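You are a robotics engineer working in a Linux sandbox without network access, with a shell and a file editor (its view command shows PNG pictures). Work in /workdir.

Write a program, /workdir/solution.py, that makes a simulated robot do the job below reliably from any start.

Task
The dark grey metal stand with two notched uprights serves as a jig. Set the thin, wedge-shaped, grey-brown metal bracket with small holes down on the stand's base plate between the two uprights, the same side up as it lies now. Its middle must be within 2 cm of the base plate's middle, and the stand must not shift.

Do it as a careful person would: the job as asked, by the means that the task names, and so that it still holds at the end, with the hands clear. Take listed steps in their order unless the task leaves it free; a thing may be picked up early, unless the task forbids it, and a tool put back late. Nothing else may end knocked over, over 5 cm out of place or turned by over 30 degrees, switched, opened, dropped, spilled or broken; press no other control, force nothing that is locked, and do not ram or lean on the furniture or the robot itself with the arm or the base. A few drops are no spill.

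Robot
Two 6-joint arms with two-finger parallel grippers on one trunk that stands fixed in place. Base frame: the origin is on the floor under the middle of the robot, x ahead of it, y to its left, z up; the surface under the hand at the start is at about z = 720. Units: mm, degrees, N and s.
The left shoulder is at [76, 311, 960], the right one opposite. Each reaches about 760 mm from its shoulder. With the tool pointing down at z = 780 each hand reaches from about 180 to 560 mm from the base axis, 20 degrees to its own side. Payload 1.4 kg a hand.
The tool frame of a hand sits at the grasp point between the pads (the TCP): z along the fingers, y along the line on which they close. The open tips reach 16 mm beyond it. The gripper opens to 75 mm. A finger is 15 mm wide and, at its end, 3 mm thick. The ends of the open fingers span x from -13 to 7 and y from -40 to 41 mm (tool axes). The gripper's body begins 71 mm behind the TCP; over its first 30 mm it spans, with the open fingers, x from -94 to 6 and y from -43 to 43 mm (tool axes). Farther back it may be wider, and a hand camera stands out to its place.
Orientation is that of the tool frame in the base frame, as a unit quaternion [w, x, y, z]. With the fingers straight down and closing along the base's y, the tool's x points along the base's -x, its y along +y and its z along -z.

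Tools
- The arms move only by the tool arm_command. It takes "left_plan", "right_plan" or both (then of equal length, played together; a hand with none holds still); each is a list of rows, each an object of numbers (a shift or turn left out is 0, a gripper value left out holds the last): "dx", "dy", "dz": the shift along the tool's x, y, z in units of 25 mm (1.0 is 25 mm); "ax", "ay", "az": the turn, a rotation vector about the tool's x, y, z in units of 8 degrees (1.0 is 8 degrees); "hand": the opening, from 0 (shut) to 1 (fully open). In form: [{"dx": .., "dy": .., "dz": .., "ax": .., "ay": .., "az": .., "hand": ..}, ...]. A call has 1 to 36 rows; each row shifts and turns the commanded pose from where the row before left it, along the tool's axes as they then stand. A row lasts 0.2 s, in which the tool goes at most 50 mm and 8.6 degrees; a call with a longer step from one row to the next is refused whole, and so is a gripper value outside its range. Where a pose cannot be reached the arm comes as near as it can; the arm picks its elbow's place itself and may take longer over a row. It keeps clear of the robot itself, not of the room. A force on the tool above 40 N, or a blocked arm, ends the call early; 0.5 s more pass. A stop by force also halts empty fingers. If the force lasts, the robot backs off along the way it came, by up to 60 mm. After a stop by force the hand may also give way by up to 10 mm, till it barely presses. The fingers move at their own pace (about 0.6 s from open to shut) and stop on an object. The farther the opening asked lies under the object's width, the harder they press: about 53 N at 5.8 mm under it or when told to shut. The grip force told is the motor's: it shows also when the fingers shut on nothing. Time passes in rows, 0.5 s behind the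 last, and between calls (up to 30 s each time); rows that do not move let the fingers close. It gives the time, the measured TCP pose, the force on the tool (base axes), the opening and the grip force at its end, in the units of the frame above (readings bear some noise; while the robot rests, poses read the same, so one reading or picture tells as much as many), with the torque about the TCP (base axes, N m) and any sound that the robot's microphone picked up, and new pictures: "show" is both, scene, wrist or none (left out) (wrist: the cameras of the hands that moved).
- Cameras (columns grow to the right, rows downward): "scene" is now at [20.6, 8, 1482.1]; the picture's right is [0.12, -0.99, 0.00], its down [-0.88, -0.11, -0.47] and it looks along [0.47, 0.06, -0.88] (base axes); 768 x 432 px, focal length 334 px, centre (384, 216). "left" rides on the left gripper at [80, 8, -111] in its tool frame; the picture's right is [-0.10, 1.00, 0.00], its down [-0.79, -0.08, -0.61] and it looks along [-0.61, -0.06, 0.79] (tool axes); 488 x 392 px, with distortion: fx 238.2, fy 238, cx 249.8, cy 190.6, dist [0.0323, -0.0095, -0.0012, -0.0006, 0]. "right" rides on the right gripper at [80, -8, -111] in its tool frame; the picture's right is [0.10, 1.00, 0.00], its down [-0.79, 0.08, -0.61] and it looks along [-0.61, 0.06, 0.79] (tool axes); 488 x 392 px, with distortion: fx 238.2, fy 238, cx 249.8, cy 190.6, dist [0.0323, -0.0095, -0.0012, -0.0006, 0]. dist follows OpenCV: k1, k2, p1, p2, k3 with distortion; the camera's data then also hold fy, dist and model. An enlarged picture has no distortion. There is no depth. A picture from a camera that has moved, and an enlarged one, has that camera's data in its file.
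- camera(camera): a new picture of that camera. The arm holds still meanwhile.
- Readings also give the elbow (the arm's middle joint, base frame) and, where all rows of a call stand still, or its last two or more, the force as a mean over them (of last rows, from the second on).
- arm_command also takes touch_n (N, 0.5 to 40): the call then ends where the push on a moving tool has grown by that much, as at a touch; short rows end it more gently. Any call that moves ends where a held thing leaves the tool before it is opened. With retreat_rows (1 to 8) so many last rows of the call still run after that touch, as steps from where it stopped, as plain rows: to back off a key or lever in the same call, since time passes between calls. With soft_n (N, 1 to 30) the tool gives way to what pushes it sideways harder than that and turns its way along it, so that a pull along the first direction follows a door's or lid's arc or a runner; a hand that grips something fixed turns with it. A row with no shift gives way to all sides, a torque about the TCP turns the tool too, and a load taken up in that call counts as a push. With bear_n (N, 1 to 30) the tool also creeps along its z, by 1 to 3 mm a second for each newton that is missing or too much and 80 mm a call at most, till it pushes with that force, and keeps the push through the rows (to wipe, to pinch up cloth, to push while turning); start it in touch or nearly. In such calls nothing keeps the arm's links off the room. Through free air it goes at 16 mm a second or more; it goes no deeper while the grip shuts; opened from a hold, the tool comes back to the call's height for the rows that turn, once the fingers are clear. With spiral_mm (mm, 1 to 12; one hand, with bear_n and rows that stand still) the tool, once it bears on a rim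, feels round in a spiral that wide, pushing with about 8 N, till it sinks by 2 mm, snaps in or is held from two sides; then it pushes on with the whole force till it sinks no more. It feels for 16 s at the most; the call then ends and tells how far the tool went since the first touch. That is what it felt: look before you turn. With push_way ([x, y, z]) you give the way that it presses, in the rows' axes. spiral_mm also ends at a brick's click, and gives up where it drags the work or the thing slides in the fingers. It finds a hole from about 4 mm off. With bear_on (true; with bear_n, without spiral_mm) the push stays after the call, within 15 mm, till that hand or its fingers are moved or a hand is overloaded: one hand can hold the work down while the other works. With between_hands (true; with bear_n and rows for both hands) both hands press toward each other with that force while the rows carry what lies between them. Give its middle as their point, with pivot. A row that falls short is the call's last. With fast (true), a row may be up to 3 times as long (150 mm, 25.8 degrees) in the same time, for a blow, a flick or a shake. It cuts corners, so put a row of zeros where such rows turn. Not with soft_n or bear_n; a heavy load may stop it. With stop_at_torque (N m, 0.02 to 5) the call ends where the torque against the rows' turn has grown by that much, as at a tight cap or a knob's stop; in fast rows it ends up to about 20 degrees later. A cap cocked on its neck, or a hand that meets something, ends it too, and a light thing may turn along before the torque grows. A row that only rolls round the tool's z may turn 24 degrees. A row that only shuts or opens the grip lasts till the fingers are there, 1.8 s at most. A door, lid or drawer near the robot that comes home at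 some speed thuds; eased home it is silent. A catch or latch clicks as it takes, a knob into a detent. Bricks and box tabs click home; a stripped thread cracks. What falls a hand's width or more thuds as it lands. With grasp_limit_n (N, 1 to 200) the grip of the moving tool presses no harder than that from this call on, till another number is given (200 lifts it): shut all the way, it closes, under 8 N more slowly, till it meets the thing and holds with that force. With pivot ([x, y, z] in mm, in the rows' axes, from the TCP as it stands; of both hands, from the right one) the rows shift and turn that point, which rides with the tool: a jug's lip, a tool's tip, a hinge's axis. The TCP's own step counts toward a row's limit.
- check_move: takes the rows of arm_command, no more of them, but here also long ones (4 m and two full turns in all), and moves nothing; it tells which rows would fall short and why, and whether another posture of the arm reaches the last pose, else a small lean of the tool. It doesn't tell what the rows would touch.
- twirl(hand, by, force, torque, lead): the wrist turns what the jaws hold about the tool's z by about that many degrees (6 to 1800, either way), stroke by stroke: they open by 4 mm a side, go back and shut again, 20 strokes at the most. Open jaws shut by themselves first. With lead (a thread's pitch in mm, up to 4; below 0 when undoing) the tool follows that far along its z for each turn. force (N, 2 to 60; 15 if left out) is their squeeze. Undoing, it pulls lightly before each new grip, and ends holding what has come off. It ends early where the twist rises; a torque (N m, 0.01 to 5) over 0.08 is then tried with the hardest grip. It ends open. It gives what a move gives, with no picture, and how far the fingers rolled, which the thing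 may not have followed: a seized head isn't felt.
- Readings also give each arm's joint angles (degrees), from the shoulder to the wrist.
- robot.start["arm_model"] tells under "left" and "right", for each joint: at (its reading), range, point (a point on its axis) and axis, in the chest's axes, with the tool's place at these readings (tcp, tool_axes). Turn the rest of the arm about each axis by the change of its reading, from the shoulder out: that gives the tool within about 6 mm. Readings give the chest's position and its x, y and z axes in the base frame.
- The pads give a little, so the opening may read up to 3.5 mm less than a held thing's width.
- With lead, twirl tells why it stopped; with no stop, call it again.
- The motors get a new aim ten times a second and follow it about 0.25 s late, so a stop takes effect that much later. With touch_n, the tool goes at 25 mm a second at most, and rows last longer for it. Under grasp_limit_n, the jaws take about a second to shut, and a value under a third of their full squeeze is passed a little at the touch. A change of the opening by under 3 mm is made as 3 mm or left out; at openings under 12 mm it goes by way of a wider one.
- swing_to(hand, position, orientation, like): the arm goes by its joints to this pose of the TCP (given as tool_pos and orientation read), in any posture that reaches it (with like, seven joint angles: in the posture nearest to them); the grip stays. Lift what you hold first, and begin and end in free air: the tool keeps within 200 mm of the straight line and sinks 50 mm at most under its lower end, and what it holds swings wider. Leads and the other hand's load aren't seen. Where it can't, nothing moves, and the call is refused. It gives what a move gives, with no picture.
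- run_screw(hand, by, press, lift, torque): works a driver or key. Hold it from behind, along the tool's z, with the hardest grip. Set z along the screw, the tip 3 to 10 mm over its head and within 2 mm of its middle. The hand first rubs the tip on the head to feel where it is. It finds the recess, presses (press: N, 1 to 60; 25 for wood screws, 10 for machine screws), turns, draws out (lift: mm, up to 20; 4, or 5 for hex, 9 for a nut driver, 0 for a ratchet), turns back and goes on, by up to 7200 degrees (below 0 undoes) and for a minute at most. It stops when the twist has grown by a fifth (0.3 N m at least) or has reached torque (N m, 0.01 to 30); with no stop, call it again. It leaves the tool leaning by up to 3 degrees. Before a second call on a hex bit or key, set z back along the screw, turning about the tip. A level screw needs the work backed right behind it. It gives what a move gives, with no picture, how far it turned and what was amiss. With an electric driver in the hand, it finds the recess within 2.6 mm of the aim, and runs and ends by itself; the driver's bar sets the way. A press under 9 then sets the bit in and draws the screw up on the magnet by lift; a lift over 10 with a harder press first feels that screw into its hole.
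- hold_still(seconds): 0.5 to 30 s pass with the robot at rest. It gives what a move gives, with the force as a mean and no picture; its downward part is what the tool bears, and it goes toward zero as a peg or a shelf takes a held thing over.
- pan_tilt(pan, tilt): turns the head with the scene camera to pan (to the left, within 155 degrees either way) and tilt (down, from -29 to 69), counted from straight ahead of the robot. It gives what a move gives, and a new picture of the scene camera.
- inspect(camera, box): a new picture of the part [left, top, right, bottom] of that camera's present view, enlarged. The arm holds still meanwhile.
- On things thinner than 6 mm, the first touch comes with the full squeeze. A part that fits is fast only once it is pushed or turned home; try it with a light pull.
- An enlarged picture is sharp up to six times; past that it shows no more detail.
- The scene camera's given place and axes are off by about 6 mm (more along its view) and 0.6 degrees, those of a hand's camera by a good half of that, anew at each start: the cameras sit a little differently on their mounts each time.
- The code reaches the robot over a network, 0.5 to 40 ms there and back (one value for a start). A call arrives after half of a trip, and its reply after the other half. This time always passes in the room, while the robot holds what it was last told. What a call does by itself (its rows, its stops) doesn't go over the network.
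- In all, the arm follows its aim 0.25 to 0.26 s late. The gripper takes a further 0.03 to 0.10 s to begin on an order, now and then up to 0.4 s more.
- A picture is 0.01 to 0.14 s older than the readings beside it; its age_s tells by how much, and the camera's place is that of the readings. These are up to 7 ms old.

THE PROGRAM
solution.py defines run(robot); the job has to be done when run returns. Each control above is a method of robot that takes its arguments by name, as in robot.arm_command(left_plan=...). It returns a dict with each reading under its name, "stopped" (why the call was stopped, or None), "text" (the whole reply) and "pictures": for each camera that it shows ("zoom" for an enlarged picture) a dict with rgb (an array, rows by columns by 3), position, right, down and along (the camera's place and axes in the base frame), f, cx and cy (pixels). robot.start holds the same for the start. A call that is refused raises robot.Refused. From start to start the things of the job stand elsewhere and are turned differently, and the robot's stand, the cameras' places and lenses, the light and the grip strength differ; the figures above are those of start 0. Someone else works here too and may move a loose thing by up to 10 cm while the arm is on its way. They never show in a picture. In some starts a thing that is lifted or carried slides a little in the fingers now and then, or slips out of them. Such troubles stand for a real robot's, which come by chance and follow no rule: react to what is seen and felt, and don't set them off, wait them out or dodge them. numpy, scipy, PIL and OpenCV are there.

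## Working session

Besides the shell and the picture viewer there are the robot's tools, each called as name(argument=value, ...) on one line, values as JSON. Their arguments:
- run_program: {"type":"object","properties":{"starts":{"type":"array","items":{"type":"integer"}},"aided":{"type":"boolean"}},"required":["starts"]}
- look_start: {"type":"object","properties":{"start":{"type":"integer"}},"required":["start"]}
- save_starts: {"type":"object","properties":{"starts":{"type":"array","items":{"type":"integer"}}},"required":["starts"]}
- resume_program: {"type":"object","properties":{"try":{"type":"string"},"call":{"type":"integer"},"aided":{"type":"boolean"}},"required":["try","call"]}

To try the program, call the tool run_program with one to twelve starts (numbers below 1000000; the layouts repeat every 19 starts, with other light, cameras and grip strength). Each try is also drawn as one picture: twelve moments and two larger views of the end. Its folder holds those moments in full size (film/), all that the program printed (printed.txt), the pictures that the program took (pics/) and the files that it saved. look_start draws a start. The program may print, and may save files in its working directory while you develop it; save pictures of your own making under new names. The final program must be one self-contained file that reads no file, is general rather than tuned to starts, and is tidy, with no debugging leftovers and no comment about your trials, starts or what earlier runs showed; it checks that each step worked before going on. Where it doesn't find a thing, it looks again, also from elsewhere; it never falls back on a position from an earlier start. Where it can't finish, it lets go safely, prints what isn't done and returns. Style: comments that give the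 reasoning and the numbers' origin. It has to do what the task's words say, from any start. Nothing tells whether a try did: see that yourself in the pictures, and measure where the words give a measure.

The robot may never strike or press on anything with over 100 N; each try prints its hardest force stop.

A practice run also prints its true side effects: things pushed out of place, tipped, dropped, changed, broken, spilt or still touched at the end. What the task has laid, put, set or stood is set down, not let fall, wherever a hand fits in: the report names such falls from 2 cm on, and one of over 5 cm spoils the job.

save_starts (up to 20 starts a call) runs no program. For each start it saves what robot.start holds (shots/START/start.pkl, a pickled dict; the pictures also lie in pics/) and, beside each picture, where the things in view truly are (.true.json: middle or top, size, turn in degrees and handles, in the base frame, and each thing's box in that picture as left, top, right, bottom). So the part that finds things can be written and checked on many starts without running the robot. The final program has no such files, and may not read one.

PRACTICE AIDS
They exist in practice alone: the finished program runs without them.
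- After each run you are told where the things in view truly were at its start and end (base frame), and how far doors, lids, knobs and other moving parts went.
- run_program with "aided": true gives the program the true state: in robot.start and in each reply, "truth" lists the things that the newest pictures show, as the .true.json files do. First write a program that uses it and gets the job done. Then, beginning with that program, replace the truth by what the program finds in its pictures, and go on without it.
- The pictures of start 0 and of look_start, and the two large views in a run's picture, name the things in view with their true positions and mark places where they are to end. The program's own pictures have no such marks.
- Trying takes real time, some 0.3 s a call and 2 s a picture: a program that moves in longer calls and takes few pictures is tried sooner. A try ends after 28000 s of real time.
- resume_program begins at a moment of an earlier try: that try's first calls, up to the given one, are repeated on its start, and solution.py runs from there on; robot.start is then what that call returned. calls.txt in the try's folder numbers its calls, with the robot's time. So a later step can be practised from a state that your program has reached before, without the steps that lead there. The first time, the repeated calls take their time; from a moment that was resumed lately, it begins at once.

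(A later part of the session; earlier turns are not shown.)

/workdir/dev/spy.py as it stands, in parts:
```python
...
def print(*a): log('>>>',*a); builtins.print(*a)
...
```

```bash
cd /workdir && wc -l solution.py && cat src/d_job.py
```

```text
969 solution.py


# --------------------------------------------------------------------------------------- moving

class Arm:
    """One arm. Its soft joints rest up to 12 mm off their aim, so aim and reading are kept apart."""

    def __init__(self, robot, side, sign):
        self.robot, self.side, self.sign = robot, side, sign
        self.read(robot.start)
        self.aim = self.pose
        self.parked = False
        self.offsets = []
        self.tried = []  # the poses in which the hand has gone for the bracket

    def offset(self):
        """The way from a place in the survey to where this arm's readings put it. It varies with the posture."""
        return np.mean(self.offsets[-2:] or [np.zeros(3)], axis=0)

    def read(self, reply):
        w, x, y, z = reply[self.side + "_orientation"]
        tool = shift(*reply[self.side + "_tool_pos"])
        tool[:3, :3] = Rotation.from_quat([x, y, z, w]).as_matrix()
        self.pose = tool @ shift(*TIP)
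        self.opening = reply[self.side + "_width"]

    def lag(self):
        return self.aim[:3, 3] - self.pose[:3, 3]

    def moved(self, way):
        """The pose that lies this far from where the hand is, turned as it is aimed."""
        return shift(*way - self.lag()) @ self.aim

    def go(self, *poses, step=40.0, opening=None):
        """Aim at these poses in turn, along straight lines, with so many mm to a row of 0.2 s."""
        tools = steps_along([self.aim, *poses], step, 7.5) @ shift(*-TIP)
        rows = [dict(zip(("dx", "dy", "dz", "ax", "ay", "az"),
                         np.r_[(inverse(a) @ b)[:3, 3] / 25.0, turn_between(a, b) / 8.0].tolist()))
                for a, b in zip(tools, tools[1:])]
        if opening is not None:
            rows[0]["hand"] = opening / FULL_OPENING
            rows += [{"dx": 0.0}] * (4 - len(rows))  # time for the fingers to get there
        self.parked = False
        for first in range(0, len(rows), 36):
            reply = self.robot.arm_command(**{self.side + "_plan": rows[first:first + 36]})
            self.read(reply)
            # A row that is out of reach ends the call too. The next call starts where the arm got to.
            trouble = reply["stopped"] or next((key for key in reply if "out of reach" in key), None)
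            if trouble:
                self.aim = self.pose
                raise Setback(f"the {self.side} arm stopped short ({trouble})")
        self.aim = poses[-1]
        if np.linalg.norm(self.lag()) > 45.0:
            self.aim = self.pose
            raise Setback(f"the {self.side} arm did not get to its aim")

    def steer(self, pose, step=15.0):
        """Bring the reading, rather than the aim, to this pose nearby."""
        self.go(shift(*np.clip(self.lag(), -20.0, 20.0)) @ pose, step=step)

    def approach(self, pose):
        """Come down to hover over this pose. From high up, so that the joints lag as they will on the way on."""
        self.go(way_up(pose)[0], step=20.0)
        self.steer(shift(z=HOVER_HEIGHT) @ pose)

    def touch_down(self, pose, step):
        """Go down to a pose where the hand should touch, and on in steps till it sinks no more.

        Joint friction hides so light a touch from the force reading, but the height tells. The arm
        presses with only about 0.35 N for each mm that its aim lies deeper.
        """
        self.steer(pose, step=5.0)
        for _ in range(int(48.0 / step)):
            height, astray = self.pose[2, 3], (pose - self.pose)[:2, 3]
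            self.go(shift(*np.clip(0.7 * astray, -step, step), -step) @ self.aim, step=2.0 * step)
            if height - self.pose[2, 3] < 0.4 * step:
                if self.pose[2, 3] < pose[2, 3] + 12.0:  # within the error of the expected height
                    return
                if self.lag()[2] < -25.0:  # more than the joints' friction alone can hold
                    raise Setback("the hand was held up above the work")
        raise Setback("the hand found nothing under it")

    def look(self):
        """A picture from the hand's camera, in which the gripper itself is blanked out."""
        view = View(self.robot.camera(camera=self.side)["pictures"][self.side])
        for sign in (1, -1):
            view.cover(apply(self.pose, finger_points(self.opening, sign)), 6)
        view.cover(apply(self.pose, box_corners((-99, -75, -87), (1, 75, -78))), 6)  # the fingers' rail
        return view

    def park(self):
        """Rise clear of the work, then draw back in front of the shoulder, out of the head's view."""
        if self.parked:
            return
        rise = TABLE_Z + SAFE_HEIGHT - self.pose[2, 3]
        if rise > 0:
            with contextlib.suppress(Setback):  # the way on rises as well, and is easier on the joints
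                self.go(*way_up(self.moved(np.zeros(3)), rise), step=20.0)
        self.go(shift(260.0, 340.0 * self.sign, 970.0) @ hand_down(0.0, 0.0))
        self.aim = self.pose  # the arm hardly sags here, so this clears any error that a stop has left in the aim
        self.parked = True


# -------------------------------------------------------------------------------------- the job

# How far a first guess of a pose may be off, along and about its axes.
HEAD_LEEWAY = (15, 15, 10, 0.6, 0.6, 8)
HAND_LEEWAY = (10, 10, 8, 4, 4, 6)
FLAT_LEEWAY = (15, 15, 0.1, 0.1, 0.1, 8)
# A match is the sum of two shares, of colour and of edges, so over 1 it cannot rest on one alone.
# A hand that follows the bracket from close by may see half of it only, through an upright's notch.
SURE, LIKELY = 1.1, 0.9


class Lookout:
    """A camera at rest high over the table, whose view is enlarged part by part."""

    def __init__(self, robot, camera, reply):
        self.robot, self.camera = robot, camera
        self.whole = View(reply["pictures"][camera])
        self.correction = np.eye(4)

    def enlarge(self, points):
        reply = self.robot.inspect(camera=self.camera, box=self.whole.corrected(self.correction).box_round(points))
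        return View(reply["pictures"]["zoom"]).corrected(self.correction)

    def overview(self):
        return self.enlarge(apply(WORK_AREA, box_corners((-330, -WORK_REACH, 0), (340, WORK_REACH, 0))))

    def find(self, overview, shape, leeway, height_at):
        """The shape's pose, or None. The likeliest places are checked in turn, each in a picture of its own."""
        low, high = shape.outline.min(axis=0) - 35.0, shape.outline.max(axis=0) + 35.0
        for score, guess in search(overview, shape, WORK_AREA, WORK_REACH - 50.0, np.arange(0, 360, 8), count=3):
            if score > 0.3:
                guess = level(guess, height_at(guess))
                view = self.enlarge(apply(guess, box_corners((*low, 0), (*high, 0))))
                pose, match = find_near(view, shape, [guess], 16.0, leeway)
                if match > SURE:
                    return pose
        return None

    def survey(self):
        """The stand, the bracket and the map of the mat round them, or None if either is not in view."""
        overview = self.overview()
        stand = self.find(overview, PLATE, HEAD_LEEWAY if self.camera == "scene" else HAND_LEEWAY, lambda _: TABLE_Z)
        if stand is None:
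            return None
        # The plate lies flat on the table, which puts the camera's height and slope right.
        levelling = level(stand, TABLE_Z) @ inverse(stand)
        self.correction = shift(*(self.whole.place - self.whole.corrected(levelling).place)[:2]) @ levelling
        stand, overview = self.correction @ stand, overview.corrected(self.correction)
        bracket = self.find(overview, BRACKET, FLAT_LEEWAY, lambda pose: TABLE_Z + PLATE_TOP * over_plate(pose, stand))
        return None if bracket is None else (stand, level(bracket), Ground(overview, stand, bracket))


class Job:
    def __init__(self, robot):
        self.robot = robot
        self.arms = Arm(robot, "left", 1.0), Arm(robot, "right", -1.0)
        self.lookout = self.stand = self.bracket = self.ground = None
        self.doubt = None  # an arm that found the bracket far from its place in the survey, and its offset
        self.first_stands, self.stand_shift = {}, 0.0

    def park(self):
        for arm in self.arms:
            arm.park()

    def lookouts(self):
        """The head, turned this way and that; then each hand, which sees behind what hides things from the head."""
        for pan, tilt in ((0, 60), (-20, 50), (20, 50)):
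            yield Lookout(self.robot, "scene", self.robot.pan_tilt(pan=pan, tilt=tilt))
        # Tilted forward, a hand's camera sees the work area above its shut fingers in the picture.
        for (x, y, tilt), arm in itertools.product(((380.0, 100.0, 20.0), (300.0, 240.0, 30.0)), self.arms):
            self.park()
            arm.go(shift(x, y * arm.sign, 1020.0) @ hand_down(-25.0 * arm.sign, tilt), opening=0.0)
            yield Lookout(self.robot, arm.side, self.robot.camera(camera=arm.side))

    def take_stock(self):
        """With the arms drawn back, look how things lie. Returns how far the bracket is from its place."""
        self.park()
        for number, self.lookout in enumerate(self.lookouts()):
            found = self.lookout.survey()
            if found:
                break
        else:
            raise Stuck("no camera shows both the stand and the bracket")
        self.park()
        before, (self.stand, self.bracket, self.ground) = self.bracket, found
        if self.doubt and apart(self.bracket, before) < 4.0:  # it was not moved, so the offset is real
            arm, offset = self.doubt
            arm.offsets.append(offset)
        self.doubt = None
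        if self.lookout.camera == "scene":  # turned the same way again, the head measures the same to a millimetre
            self.stand_shift = apart(self.first_stands.setdefault(number, self.stand), self.stand)
        return apart(self.bracket @ shift(*MIDDLE), self.stand)

    def check_stand(self):
        """The hand passes close by the uprights, so they have to be where they were."""
        if self.lookout.camera == "scene" and self.ground.bared(self.lookout.overview()) > 500.0:
            raise Setback("the stand is no longer where it was")

    def see_bracket(self, arm, guess, reach):
        """The bracket's pose as this hand's camera and readings give it, and the arm's offset that follows."""
        seen, match = find_near(arm.look(), BRACKET, [guess], reach, HAND_LEEWAY)
        if match < LIKELY:
            raise Setback("the bracket is no longer where it was")
        # The bracket tells where the hand is in the survey's terms, whatever the error of the hand's slope.
        return seen, (arm.pose - self.bracket @ inverse(seen) @ arm.pose)[:3, 3]

    def hover(self, arm, grip, opening):
        """Bring the fingertips just over their place on the bracket, and look at it from there."""
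        arm.tried.append(self.bracket @ grip)
        expected = shift(*arm.offset()) @ self.bracket
        arm.go(way_up(expected @ grip)[-1], opening=opening)
        arm.go(way_up(expected @ grip, LOOK_HEIGHT)[-1], step=20.0)
        seen, offset = self.see_bracket(arm, expected, 60.0)
        surprise = math.dist(offset[:2], arm.offset()[:2])
        if surprise > 14.0:  # more than the plan has room for
            self.doubt = arm, offset
            arm.tried.pop()  # the pose was not at fault
            raise Setback(f"the bracket lies {surprise:.0f} mm from where it was thought to be")
        arm.offsets.append(offset)
        self.check_stand()
        expected = shift(*offset + ((self.bracket - seen) @ grip)[:3, 3]) @ seen
        arm.approach(expected @ grip)
        return self.see_bracket(arm, expected, 16.0)

    def touch_bracket(self, arm, grip, seen):
        """Set the fingertips down on their place on the bracket, and see that they are there."""
        allowance = np.zeros(2)
        for _ in range(3):
            arm.touch_down(shift(*allowance) @ seen @ grip, step=6.0)
            seen, _ = self.see_bracket(arm, seen, 16.0)
            miss = (arm.pose - seen @ grip)[:2, 3]
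            along, across = miss @ (seen @ turn(z=LIP_HEADING))[:2, :2]
            if abs(along) < 12.0 and abs(across) < 7.0:  # half of the way from the lip to a finger
                return
            allowance -= 0.7 * miss  # most of it is the wrist giving way, which it will do again
            arm.go(*way_up(arm.moved(np.zeros(3)), LOOK_HEIGHT), step=20.0)
            arm.approach(shift(*allowance) @ seen @ grip)
        raise Setback("the fingertips keep missing their place on the bracket")

    def slide(self, plan):
        """Press the shut fingertips on the bracket and draw it over the mat. The next look checks it."""
        arm = plan.arm
        seen, _ = self.hover(arm, plan.grip, 0.0)
        self.touch_bracket(arm, plan.grip, seen)
        end = arm.pose[:2, 3] + plan.way
        # Under a light touch the fingertips slip. An aim 20 mm below them presses with about 7 N.
        arm.go(shift(z=min(0.0, -20.0 - arm.lag()[2])) @ arm.aim, step=10.0)
        arm.go(shift(*end - arm.pose[:2, 3]) @ arm.aim, step=10.0)
        arm.go(shift(*np.clip(end - arm.pose[:2, 3], -10.0, 10.0)) @ arm.aim, step=10.0)  # the wrist gives way
        arm.go(arm.moved(0.4 * arm.lag()), step=10.0)  # eased off first, the hand does not drag it on in rising

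    def see_held(self, arm, view, grip):
        """The pose of the bracket in the fingers. The opening reads 0 on so thin a lip, so only a look tells."""
        expected, *tipped = (arm.pose @ turn(y=pitch) @ inverse(grip) for pitch in (0.0, 15.0, -15.0))
        held, match = find_near(view, BRACKET, [expected], 24.0, HAND_LEEWAY)
        # One picture tells slope and distance only roughly, so a mishap has to fit clearly better.
        mishap = find_near(view, BRACKET, [*tipped, level(expected, TABLE_Z)], 24.0, HAND_LEEWAY)
        if mishap[1] > match + 0.12:
            held, match = mishap
        along, across, above = (inverse(held @ shift(*PINCH_AT) @ turn(z=LIP_HEADING)) @ arm.pose)[:3, 3]
        if match < SURE or np.hypot(across, above) > 15.0:
            raise Setback("the bracket is not in the fingers")
        if abs(along) > 25.0 or slope_of(inverse(expected) @ held) > 12.0:
            raise Setback("the bracket has slid in the fingers")
        return held

    def carry(self, arm, grip, route, stand):
        """Lift the pinched bracket and bring it over the plate's middle, checking the grip on the way."""
        arm.go(route[0] @ grip, step=10.0)
        self.see_held(arm, arm.look(), grip)
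        if len(route) > 2:
            arm.go(*[pose @ grip for pose in route[1:-1]], step=20.0)
            self.check_stand()
            self.see_held(arm, arm.look(), grip)
        for pose in route[-2:]:  # the sag is taken out before the bracket comes over the plate's edge
            arm.steer(pose @ grip)
        for _ in range(3):
            view = arm.look()
            held = self.see_held(arm, view, grip)
            view.cover(apply(held, BRACKET_CORNERS), 3)
            # The bay's sides show well from here, but its ends do not, so lengthwise the survey counts.
            bay, match = find_near(view, BAY, [stand], 16.0, (5, 6, 4, 3, 3, 3))
            along = (inverse(stand) @ held @ shift(*MIDDLE))[0, 3]
            across = (inverse(bay if match > LIKELY else stand) @ held @ shift(*MIDDLE))[1, 3]
            if np.hypot(along, across) < 4.0:
                break
            arm.go(shift(*stand[:3, :2] @ [-along, -across]) @ arm.aim, step=10.0)

    def set_down(self, arm, stand):
        """Lower the hand onto whatever lies under it, and only then let go."""
        floor = stand[2, 3] + PLATE_TOP * over_plate(arm.pose, stand)
        try:
            arm.touch_down(arm.moved(np.array([0.0, 0.0, floor + 4.0 - arm.pose[2, 3]])), step=4.0)
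        finally:
            arm.go(shift(z=4.0) @ arm.aim)  # a finger that presses would drag the bracket as it opens
            arm.go(arm.aim, opening=RELEASE_OPENING)

    def pinch_and_place(self, plan):
        arm = plan.arm
        seen, offset = self.hover(arm, plan.grip, PINCH_OPENING)
        self.touch_bracket(arm, plan.grip, seen)
        route, stand = shift(*offset) @ plan.route, shift(*offset) @ self.stand
        try:
            arm.go(arm.aim, opening=0.0)
            self.carry(arm, plan.grip, route, stand)
        finally:  # after a mishap too, the bracket is set down and not dropped
            self.set_down(arm, stand)

    def work(self):
        """Go on in rounds till a look shows the bracket in its place. Returns its distance from there."""
        for rounds_left in range(ROUNDS, -1, -1):
            try:
                distance = self.take_stock()
                if distance < GOOD_ENOUGH:
                    return distance
                if not rounds_left:
                    raise Stuck(f"it still lies {distance:.0f} mm from there")
                plan = make_plan(self.arms, self.bracket, self.stand, self.ground)
                if plan is None:
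                    raise Stuck("neither hand can get at it")
                if isinstance(plan, Pinch):
                    self.pinch_and_place(plan)
                else:
                    self.slide(plan)
            except (Setback, self.robot.Refused) as setback:
                print(f"Looking again: {setback}.")
        raise Stuck("the last look at it failed")


def run(robot):
    job = Job(robot)
    try:
        print(f"Done: the bracket lies on the base plate, {job.work():.0f} mm from its middle.")
    except Stuck as stuck:
        print(f"Not done: the bracket is not on the middle of the base plate; {stuck}.")
    if job.stand_shift > 3.0:
        print(f"Not as asked: the stand has shifted by {job.stand_shift:.0f} mm since the first look.")
    for arm in job.arms:
        with contextlib.suppress(Setback, robot.Refused):
            arm.park()
```

```bash
cd /workdir && cat runs/034_start952667/printed.txt; ls runs/034_start952667/pics; cat runs/034_start952667/calls.txt | head -80; cat dev/build.sh
```

```text
Looking again: the bracket lies 16 mm from where it was thought to be.
Done: the bracket lies on the base plate, 3 mm from its middle.
Not as asked: the stand has shifted by 4 mm since the first look.
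000_left.json
000_left.png
000_right.json
000_right.png
000_scene.json
000_scene.png
003_scene.json
003_scene.png
004_zoom.json
004_zoom.png
005_zoom.json
005_zoom.png
006_zoom.json
006_zoom.png
009_right.json
009_right.png
013_scene.json
013_scene.png
014_zoom.json
014_zoom.png
015_zoom.json
015_zoom.png
016_zoom.json
016_zoom.png
019_right.json
019_right.png
020_zoom.json
020_zoom.png
024_right.json
024_right.png
027_right.json
027_right.png
031_right.json
031_right.png
033_zoom.json
033_zoom.png
034_right.json
034_right.png
038_right.json
038_right.png
040_right.json
040_right.png
051_scene.json
051_scene.png
052_zoom.json
052_zoom.png
053_zoom.json
053_zoom.png
054_zoom.json
054_zoom.png
1 2.1 s arm_command
2 3.5 s arm_command
3 4.7 s pan_tilt
4 4.7 s inspect
5 5.0 s inspect
6 5.3 s inspect
7 8.0 s arm_command
8 9.2 s arm_command
9 9.2 s camera
10 10.4 s arm_command
11 12.9 s arm_command
12 13.9 s pan_tilt
13 14.0 s inspect
14 14.3 s inspect
15 14.6 s inspect
16 17.3 s arm_command
17 18.4 s arm_command
18 18.5 s camera
19 18.5 s inspect
20 19.9 s arm_command
21 20.9 s arm_command
22 20.9 s camera
23 22.1 s arm_command
24 22.9 s arm_command
25 22.9 s camera
26 24.5 s arm_command
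27 26.0 s arm_command
28 26.1 s camera
29 29.1 s arm_command
30 29.1 s inspect
31 29.2 s camera
32 30.0 s arm_command
33 31.8 s arm_command
34 31.8 s camera
35 32.7 s arm_command
36 32.7 s camera
37 34.6 s arm_command
38 35.3 s arm_command
39 36.0 s arm_command
40 36.8 s arm_command
41 37.5 s arm_command
42 39.5 s arm_command
43 41.6 s arm_command
44 43.4 s arm_command
45 44.4 s pan_tilt
46 44.4 s inspect
47 44.7 s inspect
48 45.0 s inspect
#!/bin/sh
cd /workdir; cat src/a_head.py src/b_vision.py src/c_plan.py src/d_job.py "$@" > solution.py; python -c "import ast;ast.parse(open('solution.py').read())"; wc -l solution.py
```

```bash
cd /workdir && cat src/a_head.py src/b_vision.py; ls dev; ls runs/034_start952667
```

```text
"""Set the wedge-shaped bracket down on the middle of the stand's base plate.

The bracket is a 1 mm sheet, too thin to be taken by its edges, but one of its long edges is bent
up into a low lip. The hand pinches that lip. The work goes in rounds:

1. With both arms drawn back, the head camera finds the stand and the bracket. If it cannot, the
   hands' cameras look from other sides.
2. If the bracket lies on the middle of the base plate, the job is done.
3. If no hand can both pinch it and reach the stand, shut fingertips slide it to a better place.
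4. Otherwise a hand pinches it, carries it low over the mat, brings it in between the uprights
   from the side and sets it down.

The arms' readings are off by millimetres and degrees, so near the work every aim is taken from the
hand's own camera. Any surprise (a thing has been moved, the grip has missed, the bracket has
slipped) ends the round, and the next one begins with a new look.

Units are mm and degrees. A pose is a 4 x 4 matrix in the base frame.
"""
import contextlib
import copy
import functools
import itertools
import math
from collections import namedtuple

import cv2
import numpy as np
from scipy.spatial.transform import Rotation

TABLE_Z = 720.0

# Bracket, measured in enlarged pictures. Its frame lies under the middle of its outline, with x
# toward the narrow end and z up. The outline runs anticlockwise; its second edge bears the lip.
BRACKET_OUTLINE = np.array([[45.0, -10.5], [45.0, -1.0], [-45.0, 27.7], [-45.0, -27.7]])
SHEET, LIP_HEIGHT = 1.0, 4.7
LIP_HEADING = 162.3              # from the narrow to the wide end
PINCH_AT = (-5.0, 14.4, SHEET)   # on the lip, abreast of the centre of mass, so that it hangs level
PRESS_AT = (-10.0, -1.0, SHEET)  # on the centre of mass, so that it slides without turning
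MIDDLE = (-3.0, 0.0, 0.0)        # between that and the outline's middle, so that either ends in place

# Stand, measured likewise. Its frame lies under the middle of the base plate, with x along it.
PLATE_LENGTH, PLATE_WIDTH, PLATE_TOP = 199.0, 68.5, 8.0
UPRIGHT_X, UPRIGHT_THICKNESS, UPRIGHT_WIDTH = 78.0, 4.0, 60.0
UPRIGHT_HEIGHT = 67.0  # of the taller one, since the two ends are not told apart

# A hand's pose is that of its tool frame moved to the corner of the fingertips that touches first.
TIP = np.array([5.0, 0.0, 16.0])
FULL_OPENING = 75.0
PINCH_OPENING = 27.0    # the inner finger lands well inside the sheet, which is 36 mm wide there
RELEASE_OPENING = 14.0  # under 12 mm the gripper would go by way of a wider opening anyway

SAFE_HEIGHT = 135.0  # every part of the hand is well above the uprights
LOOK_HEIGHT = 90.0   # still above them, and near enough for the hand's camera to measure
HOVER_HEIGHT = 14.0  # clear of the lip despite the error of that first measurement
CARRY_HEIGHT = 36.0  # clears the plate despite 12 mm of sag; a slip from here is a short fall
GOOD_ENOUGH = 11.0   # the 20 mm allowed, less 7 to the centre of mass and 2 for the error of measuring
ROUNDS = 16          # enough for three slides, the pinch and several mishaps


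class Setback(Exception):
    """The round cannot go on; the message says why."""


class Stuck(Exception):
    """Another round would not help; the message says why."""


# ---------------------------------------------------------------------------------------- poses

def shift(x=0.0, y=0.0, z=0.0):
    pose = np.eye(4)
    pose[:3, 3] = x, y, z
    return pose


def turn(x=0.0, y=0.0, z=0.0):
    """The pose that is turned by this rotation vector."""
    pose = np.eye(4)
    pose[:3, :3] = cv2.Rodrigues(np.radians(np.array([x, y, z], float)))[0]
    return pose


def inverse(pose):
    return np.linalg.inv(pose)


def apply(pose, points):
    """Points given in a frame (or in each of a stack of frames), in the frame above it."""
    return points @ np.swapaxes(pose[..., :3, :3], -1, -2) + pose[..., None, :3, 3]


def yaw_of(pose):
    return np.degrees(np.arctan2(pose[1, 0], pose[0, 0]))


def slope_of(pose):
    return np.degrees(np.arccos(np.clip(pose[2, 2], -1, 1)))


def level(pose, z=None):
    """The same place and heading without any slope, at another height if one is given."""
    return shift(*pose[:2, 3], pose[2, 3] if z is None else z) @ turn(z=yaw_of(pose))


def turn_between(a, b):
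    """The rotation vector, in a's axes, that leads from a to b."""
    return Rotation.from_matrix(a[:3, :3].T @ b[:3, :3]).as_rotvec(degrees=True)


def apart(a, b):
    """The distance between two poses as seen from above."""
    return float(np.linalg.norm(a[:2, 3] - b[:2, 3]))


def steps_along(poses, longest, widest):
    """Straight lines through the poses, cut into steps no longer and no wider in angle than given."""
    steps = [poses[0]]
    for a, b in zip(poses, poses[1:]):
        way, angle = b[:3, 3] - a[:3, 3], turn_between(a, b)
        count = int(max(np.linalg.norm(way) / longest, np.linalg.norm(angle) / widest)) + 1
        steps += [shift(*way * s) @ a @ turn(*angle * s) for s in np.arange(1, count + 1) / count]
    return np.array(steps)


def hand_down(heading, tilt, roll=0.0):
    """Fingers pointing down, then tilted forward toward the heading; the camera rides behind."""
    return turn(z=heading) @ turn(y=180.0 - tilt) @ turn(z=roll)


def box_corners(low, high):
    return np.array(list(itertools.product(*zip(low, high))), float)


def upright_box(end):
    """The lowest and the highest corner of the upright at this end (1 or -1) of the stand."""
    x = end * UPRIGHT_X
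    return (np.array([x - UPRIGHT_THICKNESS / 2, -UPRIGHT_WIDTH / 2, 0.0]),
            np.array([x + UPRIGHT_THICKNESS / 2, UPRIGHT_WIDTH / 2, UPRIGHT_HEIGHT]))


PLATE_BOX = (np.array([-PLATE_LENGTH / 2, -PLATE_WIDTH / 2, 0.0]),
             np.array([PLATE_LENGTH / 2, PLATE_WIDTH / 2, PLATE_TOP]))
BRACKET_CORNERS = np.array([[*corner, z] for corner in BRACKET_OUTLINE for z in (0.0, LIP_HEIGHT)])
# The middle and the half width of the square that holds all that the hands can reach on the table.
WORK_AREA, WORK_REACH = shift(480.0, 0.0, TABLE_Z), 400.0


def finger_points(opening, sign):
    """Points over one finger, in the hand's frame: a pyramid 78 mm long with a blunt end."""
    return np.array([[2.0 - s * (10.0 + 0.76 * back), sign * (opening / 2 + t * (3.0 + 0.36 * back)), -back]
                     for back in np.linspace(0, 78, 7) for s in (0, 0.5, 1) for t in (0, 1)])


def over_plate(pose, stand):
    x, y, _ = (inverse(stand) @ pose)[:3, 3]
    return abs(x) < PLATE_LENGTH / 2 and abs(y) < PLATE_WIDTH / 2


# --------------------------------------------------------------------------------------- seeing

# A colour is (brightness, greenness, blueness) on a logarithmic scale, less that of the green mat
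# in the same picture. This takes out each camera's gain and cast. Values as measured in pictures.
MAT, BROWN, STEEL = np.array([[0.0, 0.0, 0.0], [-0.5, -0.07, -0.22], [-0.3, -0.14, 0.07]], np.float32)
SPREAD = np.array([0.35, 0.045, 0.1], np.float32)

Shape = namedtuple("Shape", "colour outline heights")  # heights: of the outline's edges in turn
RECTANGLE = np.array([[0.5, -0.5], [0.5, 0.5], [-0.5, 0.5], [-0.5, -0.5]])
BRACKET = Shape(BROWN, BRACKET_OUTLINE, (SHEET, LIP_HEIGHT, SHEET, SHEET))
# The uprights mirror their surroundings, so the stand is told by its plate. The head sees all of
# that; a hand's camera looks from so low that it sees only the bay between the uprights.
PLATE = Shape(STEEL, RECTANGLE * [PLATE_LENGTH, PLATE_WIDTH], (PLATE_TOP,) * 4)
BAY = Shape(STEEL, RECTANGLE * [2 * UPRIGHT_X - UPRIGHT_THICKNESS, PLATE_WIDTH], (PLATE_TOP,) * 4)


def likeness(colours, colour):
    """From 1 for this very colour to 0 for quite another. Shade counts for less than glare."""
    off = (colours - colour) / SPREAD
    off[..., 0] *= np.where(off[..., 0] < 0, 0.5, 1.0)
    return np.exp(-0.5 * np.sum(off ** 2, axis=-1))


class View:
    """A picture and its camera. Where the picture shows nothing of use, its colours are NaN."""

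    def __init__(self, picture):
        self.place = np.array(picture["position"], float)
        self.axes = np.array([picture["right"], picture["down"], picture["along"]], float)
        self.focal = np.array([picture["f"], picture.get("fy", picture["f"])])
        self.centre = np.array([picture["cx"], picture["cy"]]) - 0.5
        self.distortion = picture.get("dist", np.zeros(5))[:2]  # the other terms come to under a pixel
        smooth = cv2.GaussianBlur(np.asarray(picture["rgb"], np.float32), (0, 0), 1.0)
        red, green, blue = cv2.split(np.log(smooth + 8.0))  # the offset tames the grain in the dark
        colours = np.dstack([(red + green + blue) / 3, green - (red + blue) / 2, blue - red])
        # The mat is the greenest of the large areas that are neither dark, blue nor yellow.
        plain = colours[(np.abs(colours[..., 2]) < 0.35) & (colours[..., 0] > np.median(colours[..., 0]) - 0.3)]
        self.colours = colours - np.median(plain[plain[:, 1] >= np.percentile(plain[:, 1], 90) - 0.05], axis=0)

    def corrected(self, correction):
        """The same picture, with its camera moved by this pose."""
        view = copy.copy(self)
        view.place, view.axes = apply(correction, self.place[None])[0], self.axes @ correction[:3, :3].T
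        return view

    def pixels(self, points):
        local = (points - self.place) @ self.axes.T
        flat = local[..., :2] / np.maximum(local[..., 2:], 1.0)
        square = np.minimum(np.sum(flat ** 2, axis=-1, keepdims=True), 2.5)  # the picture's corners are at 1.8
        return flat * (1 + self.distortion[0] * square + self.distortion[1] * square ** 2) * self.focal + self.centre

    def at(self, pixels):
        """The colours at a table of pixel places."""
        return cv2.remap(self.colours, np.clip(pixels, -9, 9999).astype(np.float32), None, cv2.INTER_LINEAR,
                         borderValue=(np.nan,) * 3)

    def cover(self, points, margin, colour=np.nan):
        """Blank out, or paint over, what these points span and so many pixels round it."""
        hull = cv2.convexHull(np.clip(self.pixels(points), -9999, 9999).round().astype(np.int32))
        mask = cv2.fillConvexPoly(np.zeros(self.colours.shape[:2], np.uint8), hull, 1)
        self.colours[cv2.dilate(mask, disc(margin)) > 0] = colour

    def box_round(self, points):
        """The part of the picture that holds these points, as inspect takes it."""
        pixels = np.clip(self.pixels(points), 0, self.colours.shape[1::-1])
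        return [int(side) for side in (*pixels.min(axis=0), *pixels.max(axis=0))]

    def from_above(self, pose, reach, cell):
        """The colours of this frame's xy plane, in square cells: rows along x, columns along y."""
        line = np.arange(-round(reach / cell), round(reach / cell) + 1) * cell
        grid = np.stack([*np.meshgrid(line, line, indexing="ij"), np.zeros((len(line),) * 2)], axis=-1)
        return self.at(self.pixels(apply(pose, grid)))


def disc(radius):
    return cv2.getStructuringElement(cv2.MORPH_ELLIPSE, (2 * round(radius) + 1,) * 2)


def filled(outline, size):
    """A square mask of this size, filled within an outline given in cells from its middle."""
    corners = ((outline[:, ::-1] + size // 2) * 16).round().astype(np.int32)
    return cv2.fillConvexPoly(np.zeros((size, size), np.float32), cv2.convexHull(corners), 1.0, shift=4)


def search(view, shape, around, reach, yaws, count=1):
    """Where in this frame's plane the shape's colour fills its outline and is absent just outside.

    Returns the best places as (score, pose); the score is 1 for a perfect match.
    """
    cell, rim = 2.0, 4
    half = int(np.linalg.norm(shape.outline, axis=1).max() / cell) + rim + 2
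    like = likeness(view.from_above(around @ shift(z=shape.heights[0]), reach + half * cell, cell), shape.colour)
    like, known = np.nan_to_num(like).astype(np.float32), np.isfinite(like).astype(np.float32)

    def mean(mask, if_hidden):
        total, seen = (cv2.matchTemplate(layer, mask, cv2.TM_CCORR) / mask.sum() for layer in (like, known))
        doubt = np.maximum(0.4 - seen, 0.0)  # a place that is mostly out of sight must not win
        return (total + doubt * if_hidden) / (seen + doubt)

    scores = []
    for yaw in yaws:
        inside = filled(shape.outline @ turn(z=yaw)[:2, :2].T / cell, 2 * half + 1)
        scores.append(mean(inside, 0.0) - mean(cv2.dilate(inside, disc(rim)) - inside, 1.0))
    best, which = np.max(scores, axis=0), np.argmax(scores, axis=0)
    found = []
    for _ in range(count):
        row, column = np.unravel_index(best.argmax(), best.shape)
        x, y = (np.array([row, column]) - len(best) // 2) * cell
        found.append((float(best[row, column]), around @ shift(x, y) @ turn(z=yaws[which[row, column]])))
        cv2.circle(best, (int(column), int(row)), half, -1.0, -1)
    return found


def silhouette(view, shape, pose):
    """Points every 3 mm along the shape's edges as the camera sees them, and their normals in the picture."""
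    eye = apply(inverse(pose), view.place[None])[0]
    points, ways = [], []
    for a, b, height in zip(shape.outline, np.roll(shape.outline, -1, axis=0), shape.heights):
        length = np.linalg.norm(b - a)
        way = (b - a) / length
        faces_eye = np.dot(eye[:2] - a, [way[1], -way[0]]) > 0
        for along in np.arange(2.0, length - 1.0, 3.0):
            points.append([*(a + way * along), 0.0 if faces_eye else height])
            ways.append([*way, 0.0])
    points = np.array(points)
    ways = view.pixels(apply(pose, points + ways)) - view.pixels(apply(pose, points))
    normals = ways[:, ::-1] * [-1, 1]
    return points, normals / np.maximum(np.linalg.norm(normals, axis=1, keepdims=True), 1e-9)


def find_edges(view, colour, pixels, normals, reach):
    """Along each normal, how far away the colour ends and how clearly; NaN where that is hidden."""
    width = 3
    offsets = np.arange(-reach - width - 0.5, reach + width + 1.0)
    beside = normals[:, ::-1] * [-1, 1]
    lines = np.mean([view.at((pixels + beside * side)[:, None] + offsets[:, None] * normals[:, None])
                     for side in (-1.0, 0.0, 1.0)], axis=0)
    means = np.lib.stride_tricks.sliding_window_view(lines, width, axis=1).mean(axis=-1)
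    like = np.sqrt(likeness(means, colour))
    shaded = np.clip((-0.6 - means[..., 0]) / 0.3, 0.0, 1.0)  # side faces and the lip are nearly black
    contrast = np.linalg.norm((means[:, width:] - means[:, :-width]) / SPREAD, axis=-1)
    strength = contrast * np.maximum(like, shaded)[:, :-width] * (1.0 - 0.8 * like[:, width:])
    hidden = np.isnan(strength[:, reach + 1])
    strength = np.nan_to_num(strength)
    rows, peak = np.arange(len(pixels)), strength[:, 1:-1].argmax(axis=1) + 1
    before, top, after = (strength[rows, peak + step] for step in (-1, 0, 1))
    fraction = np.clip(0.5 * (after - before) / np.maximum(2 * top - before - after, 1e-6), -1.0, 1.0)
    return peak - reach - 1 + fraction, np.where(hidden, np.nan, top)


def fit(view, shape, guess, leeway):
    """The pose at which the shape's edges lie on those in the picture, and the share of them that do.

    leeway says how far off the guess may well be: along its x, y and z, and about them.
    """
    def posed(change):
        return guess @ shift(*change[:3]) @ turn(*change[3:])

    change, leeway = np.zeros(6), np.array(leeway, float)
    scale = view.focal[0] / np.linalg.norm(guess[:3, 3] - view.place)  # pixels to the mm
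    for reach in (round(7 * scale) + 2, round(4 * scale) + 2, round(2 * scale) + 2, 3):
        points, normals = silhouette(view, shape, posed(change))
        pixels = view.pixels(apply(posed(change), points))
        offsets, strength = find_edges(view, shape.colour, pixels, normals, reach)
        targets = pixels + offsets[:, None] * normals
        clear = np.clip(np.nan_to_num(strength) - 0.5, 0.0, 1.0)

        def misses(change):
            return np.sum((view.pixels(apply(posed(change), points)) - targets) * normals, axis=1)

        for tolerance in (reach, reach / 2, reach / 3):
            miss = misses(change)
            slopes = np.array([misses(change + step) - miss for step in np.eye(6) * 0.01]) / 0.01
            # Neighbouring points err alike, so each counts as if it were good to 2 pixels only.
            weighted = slopes * clear / (1 + (miss / tolerance) ** 2) ** 2 / 2.0 ** 2
            change = change - np.linalg.solve(weighted @ slopes.T + np.diag(leeway ** -2.0),
                                              weighted @ miss + change / leeway ** 2)
    matched = np.sum((clear > 0.3) & (np.abs(misses(change)) < 1.0 + 0.7 * scale))
    return posed(change), matched / max(np.isfinite(strength).sum(), 0.4 * len(points))


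def find_near(view, shape, guesses, reach, leeway):
    """The best pose of the shape near any of the guesses, and how good it is, from 0 to 2."""
    found = []
    for guess in guesses:
        score, rough = search(view, shape, guess, reach, np.arange(-12, 13, 4))[0]
        pose, share = fit(view, shape, rough, leeway)
        found.append((pose, score + share))
    return max(found, key=lambda pair: pair[1])


class Ground:
    """A map of the mat: how far each place is from its rim and from the loose things on it."""

    CELL = 2.0

    def __init__(self, view, stand, bracket):
        _, parts, sizes, _ = cv2.connectedComponentsWithStats(self.green(view))
        largest = parts == 1 + sizes[1:, cv2.CC_STAT_AREA].argmax()
        mat = cv2.fillConvexPoly(np.zeros(parts.shape, np.uint8), cv2.convexHull(np.argwhere(largest)[:, ::-1]), 1)
        view.cover(apply(bracket, BRACKET_CORNERS), 6, MAT)
        faintly_green = self.green(view, 0.05)
        for box in (PLATE_BOX, upright_box(1), upright_box(-1)):
            view.cover(apply(stand, box_corners(*box)), 6, MAT)
        self.under_stand = cv2.erode(np.uint8(self.green(view) > faintly_green), disc(1))
        # The rim itself is worn and stained, and a spot of under 100 square mm is no thing either.
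        _, parts, sizes, _ = cv2.connectedComponentsWithStats(np.uint8(cv2.erode(mat, disc(6)) > self.green(view)))
        free = (parts == 0) | (sizes[parts, cv2.CC_STAT_AREA] * self.CELL ** 2 < 100.0)
        self.rim, self.things = (cv2.distanceTransform(np.uint8(mask), cv2.DIST_L2, 5) * self.CELL
                                 for mask in (mat, free))

    def green(self, view, least=0.2):
        """Where the mat shows. The median takes out specks and stains under 5 mm wide."""
        return cv2.medianBlur(np.uint8(likeness(view.from_above(WORK_AREA, WORK_REACH, self.CELL), MAT) > least), 5)

    def bared(self, view):
        """The area in which a new view shows plain mat where the stand was. An arm in the way adds none."""
        return np.sum(self.under_stand & self.green(view, 0.5)) * self.CELL ** 2

    def cells(self, points):
        cells = np.round((points[..., :2] - WORK_AREA[:2, 3]) / self.CELL).astype(int) + len(self.rim) // 2
        return tuple(np.moveaxis(np.clip(cells, 0, len(self.rim) - 1), -1, 0))

    def to_rim(self, points):
        return self.rim[self.cells(points)]

    def to_things(self, points):
        return self.things[self.cells(points)]
build.sh
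c_plan_b.py
cal.py
cal2.py
cover.py
data.py
e1.py
e2.py
e3.py
e4.py
e4b.py
e5.py
exp_slide.py
fault1.py
fault2.py
fault3.py
fault4.py
gm.py
held.py
held2.py
l15.py
lib.py
mc.py
mc_edge.py
mc_tr.py
miss.py
miss2.py
mk.sh
mont.py
mv.py
nominal.py
nominal2.py
pocket.py
pocket2.py
pocket3.py
spy.py
stub.py
sum.py
t1.py
t2.py
t3.py
t4.py
t5.py
t6.py
tg.py
touch45.py
tp.py
tp2.py
tv1.py
tv10.py
tv11.py
tv2.py
tv3.py
tv4.py
tv5.py
tv6.py
tv7.py
tv8.py
tv9.py
calls.txt
film
film.png
pics
printed.txt
solution.py
```

```bash
cd /workdir && python - <<'E'
from PIL import Image
d='runs/034_start952667/pics/'
ims=[Image.open(d+n+'_zoom.png') for n in ('005','015','053')]
print([i.size for i in ims])
W=sum(i.size[0] for i in ims);H=max(i.size[1] for i in ims)
o=Image.new('RGB',(W,H));x=0
for i in ims:o.paste(i,(x,0));x+=i.size[0]
o.thumbnail((1800,900));o.save('/tmp/stand3.png')
E
```

```text
[(768, 432), (768, 432), (768, 432)]
```

View /tmp/stand3.png

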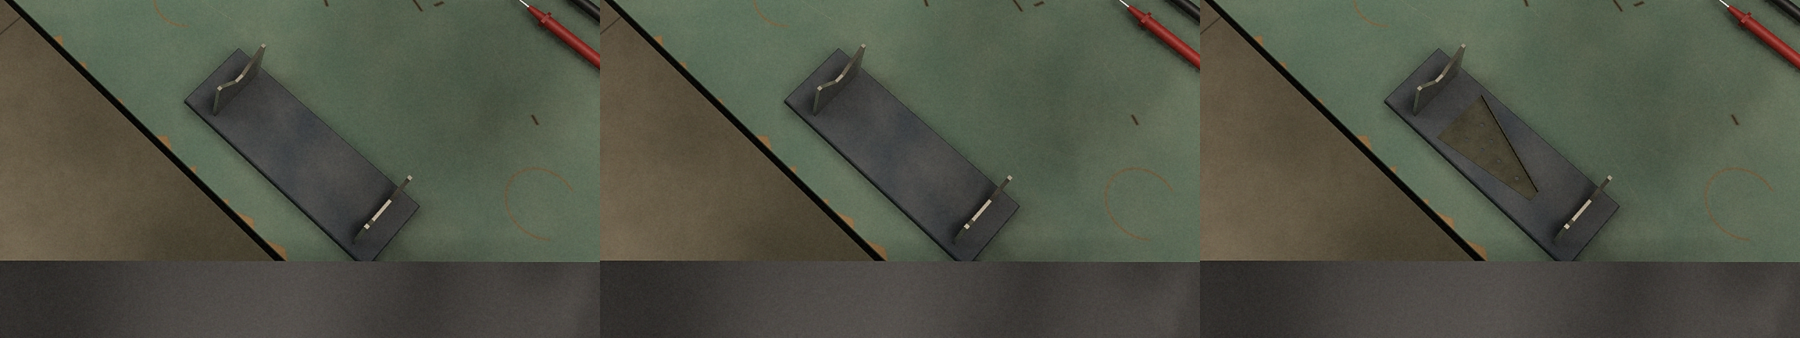

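```bash
cd /workdir && cat dev/stub.py | head -60; cat runs/034_start952667/pics/005_zoom.json; ls runs | tail -30
```

```text
class View:
    def __init__(s,pic): s.pic=pic; s.hid=[]
    def hide(s,p): s.hid.append(p)
class Ground:
    def __init__(s,stand): pass
    def clutter(s,p): return np.zeros(p.shape[:-1])
    def unsafe(s,p): return ((p[...,1]-p[...,0])/2**.5>-270).astype(float)
import pickle,builtins
LOG=open('log.txt','w')
def print(*a): builtins.print(*a,file=LOG,flush=True)
DATA=[]
def tpose(t):
    if t['name'].startswith('bent'): return shift(*t['centre'][:2],t['centre'][2]-2.3)@turn(z=t['yaw'])
    return shift(*t['centre'][:2],720)@turn(z=t['yaw']+90)
class Spy:
    def __init__(s,r): s.r=r; s.start=r.start; s.Refused=r.Refused; s.T={}; s.note(r.start)
    def note(s,rep):
        for t in rep.get('truth',[]):
            if t['name'] in('bent shield plate','soldering iron rest'):
                k=t['name'][0]
                if k in s.T and (s.T[k]['centre']!=t['centre'] or s.T[k]['yaw']!=t['yaw']): print('      truth',k,t['centre'],t['yaw'],t['tilt'])
                s.T[k]=t
    def __getattr__(s,n):
        def f(**k):
            rep=getattr(s.r,n)(**k); s.note(rep); s.last=rep
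            if n=='arm_command':
                h=[x for x in k if x.endswith('plan')][0][:-5]
                print(f"  {rep['time']:.1f}",h,len(k[h+'_plan']),rep[h+'_tool_pos'],rep[h+'_contact_force'],rep[h+'_width'],rep['stopped'] or '')
            return rep
        return f
def rec(job,tag,pic,arm=None,**k):
    DATA.append(dict(tag=tag,pic=pic,T=dict(job.robot.T),side=arm and arm.side,hand=arm and arm.pose,opening=arm and arm.opening,**k)); pickle.dump(DATA,open('data.pkl','wb'))
def pr(P,pic):
    d=np.atleast_2d(P)-pic['position']; z=d@pic['along']
    return np.c_[d@pic['right']/z*pic['f']+pic['cx'],d@pic['down']/z*pic['f']+pic['cy']]
def survey(s):
    R=s.robot
    pic=R.pan_tilt(pan=0,tilt=60)['pictures']['scene']; rec(s,'scene',pic)
    def zoom(P):
        uv=pr(P,pic); lo=np.maximum(uv.min(0),0); hi=np.minimum(uv.max(0),[768,432])
        return R.inspect(camera='scene',box=[int(lo[0]),int(lo[1]),int(hi[0]),int(hi[1])])['pictures']['zoom']
    rec(s,'over',zoom(box_corners((200,-380,720),(800,380,720))))
    s.bracket,s.stand=tpose(R.T['b']),tpose(R.T['s']); s.ground=Ground(None)
    rec(s,'zb',zoom(apply(s.bracket,box_corners((-70,-70,0),(70,70,0)))))
    rec(s,'zs',zoom(apply(s.stand,box_corners((-120,-55,0),(120,55,67)))))
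    print('SURVEY',R.T['b']['centre'],R.T['b']['yaw'],R.T['b']['tilt'],R.T['s']['centre'],R.T['s']['yaw'])
def see_bracket(s,arm,guess):
    v=arm.look(); rec(s,'hb',v.pic,arm,guess=guess); return tpose(s.robot.T['b'])
def check_grip(s,arm,grip):
    v=arm.look(); rec(s,'grip',v.pic,arm,grip=grip)
    g=inverse(tpose(s.robot.T['b']))@arm.pose
    print('   grip',(g[:3,3]-grip[:3,3]).round(1),s.robot.T['b']['tilt'])
    if np.linalg.norm(g[:3,3]-PINCH_AT)>22: arm.set_opening(14); raise Setback('lost')
    return grip
def see_stand(s,arm,grip): return tpose(s.robot.T['s'])
Job.survey,Job.see_bracket,Job.check_grip,Job.see_stand=survey,see_bracket,check_grip,see_stand
_pp,_ps=Job.pinch,Job.slide
def desc(p): return p.side,round(slope_of(p.grip@turn(y=180))),round(yaw_of(p.grip))
def pinch(s,p): print('PINCH',desc(p),[r[:2,3].round() for r in p.route]); return _pp(s,p)
{"position": [23.6, -0.1, 1484.5], "right": [-0.0013, -1.0, 0.0], "down": [-0.8658, 0.0012, -0.5004], "along": [0.5004, -0.0007, -0.8658], "f": 1204.7, "cx": 179.9, "cy": -51.5, "age_s": 0.029}032_start318251
032_start515162
032_start57
032_start697206
032_start76020
032_start867764
033_start368240
033_start416796
033_start549626
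033_start636731
033_start664301
033_start710842
033_start775542
033_start84494
033_start862260
033_start935267
033_start944268
033_start971261
034_start101468
034_start165006
034_start172373
034_start284673
034_start324833
034_start373196
034_start416610
034_start474559
034_start832750
034_start867422
034_start88750
034_start952667
```

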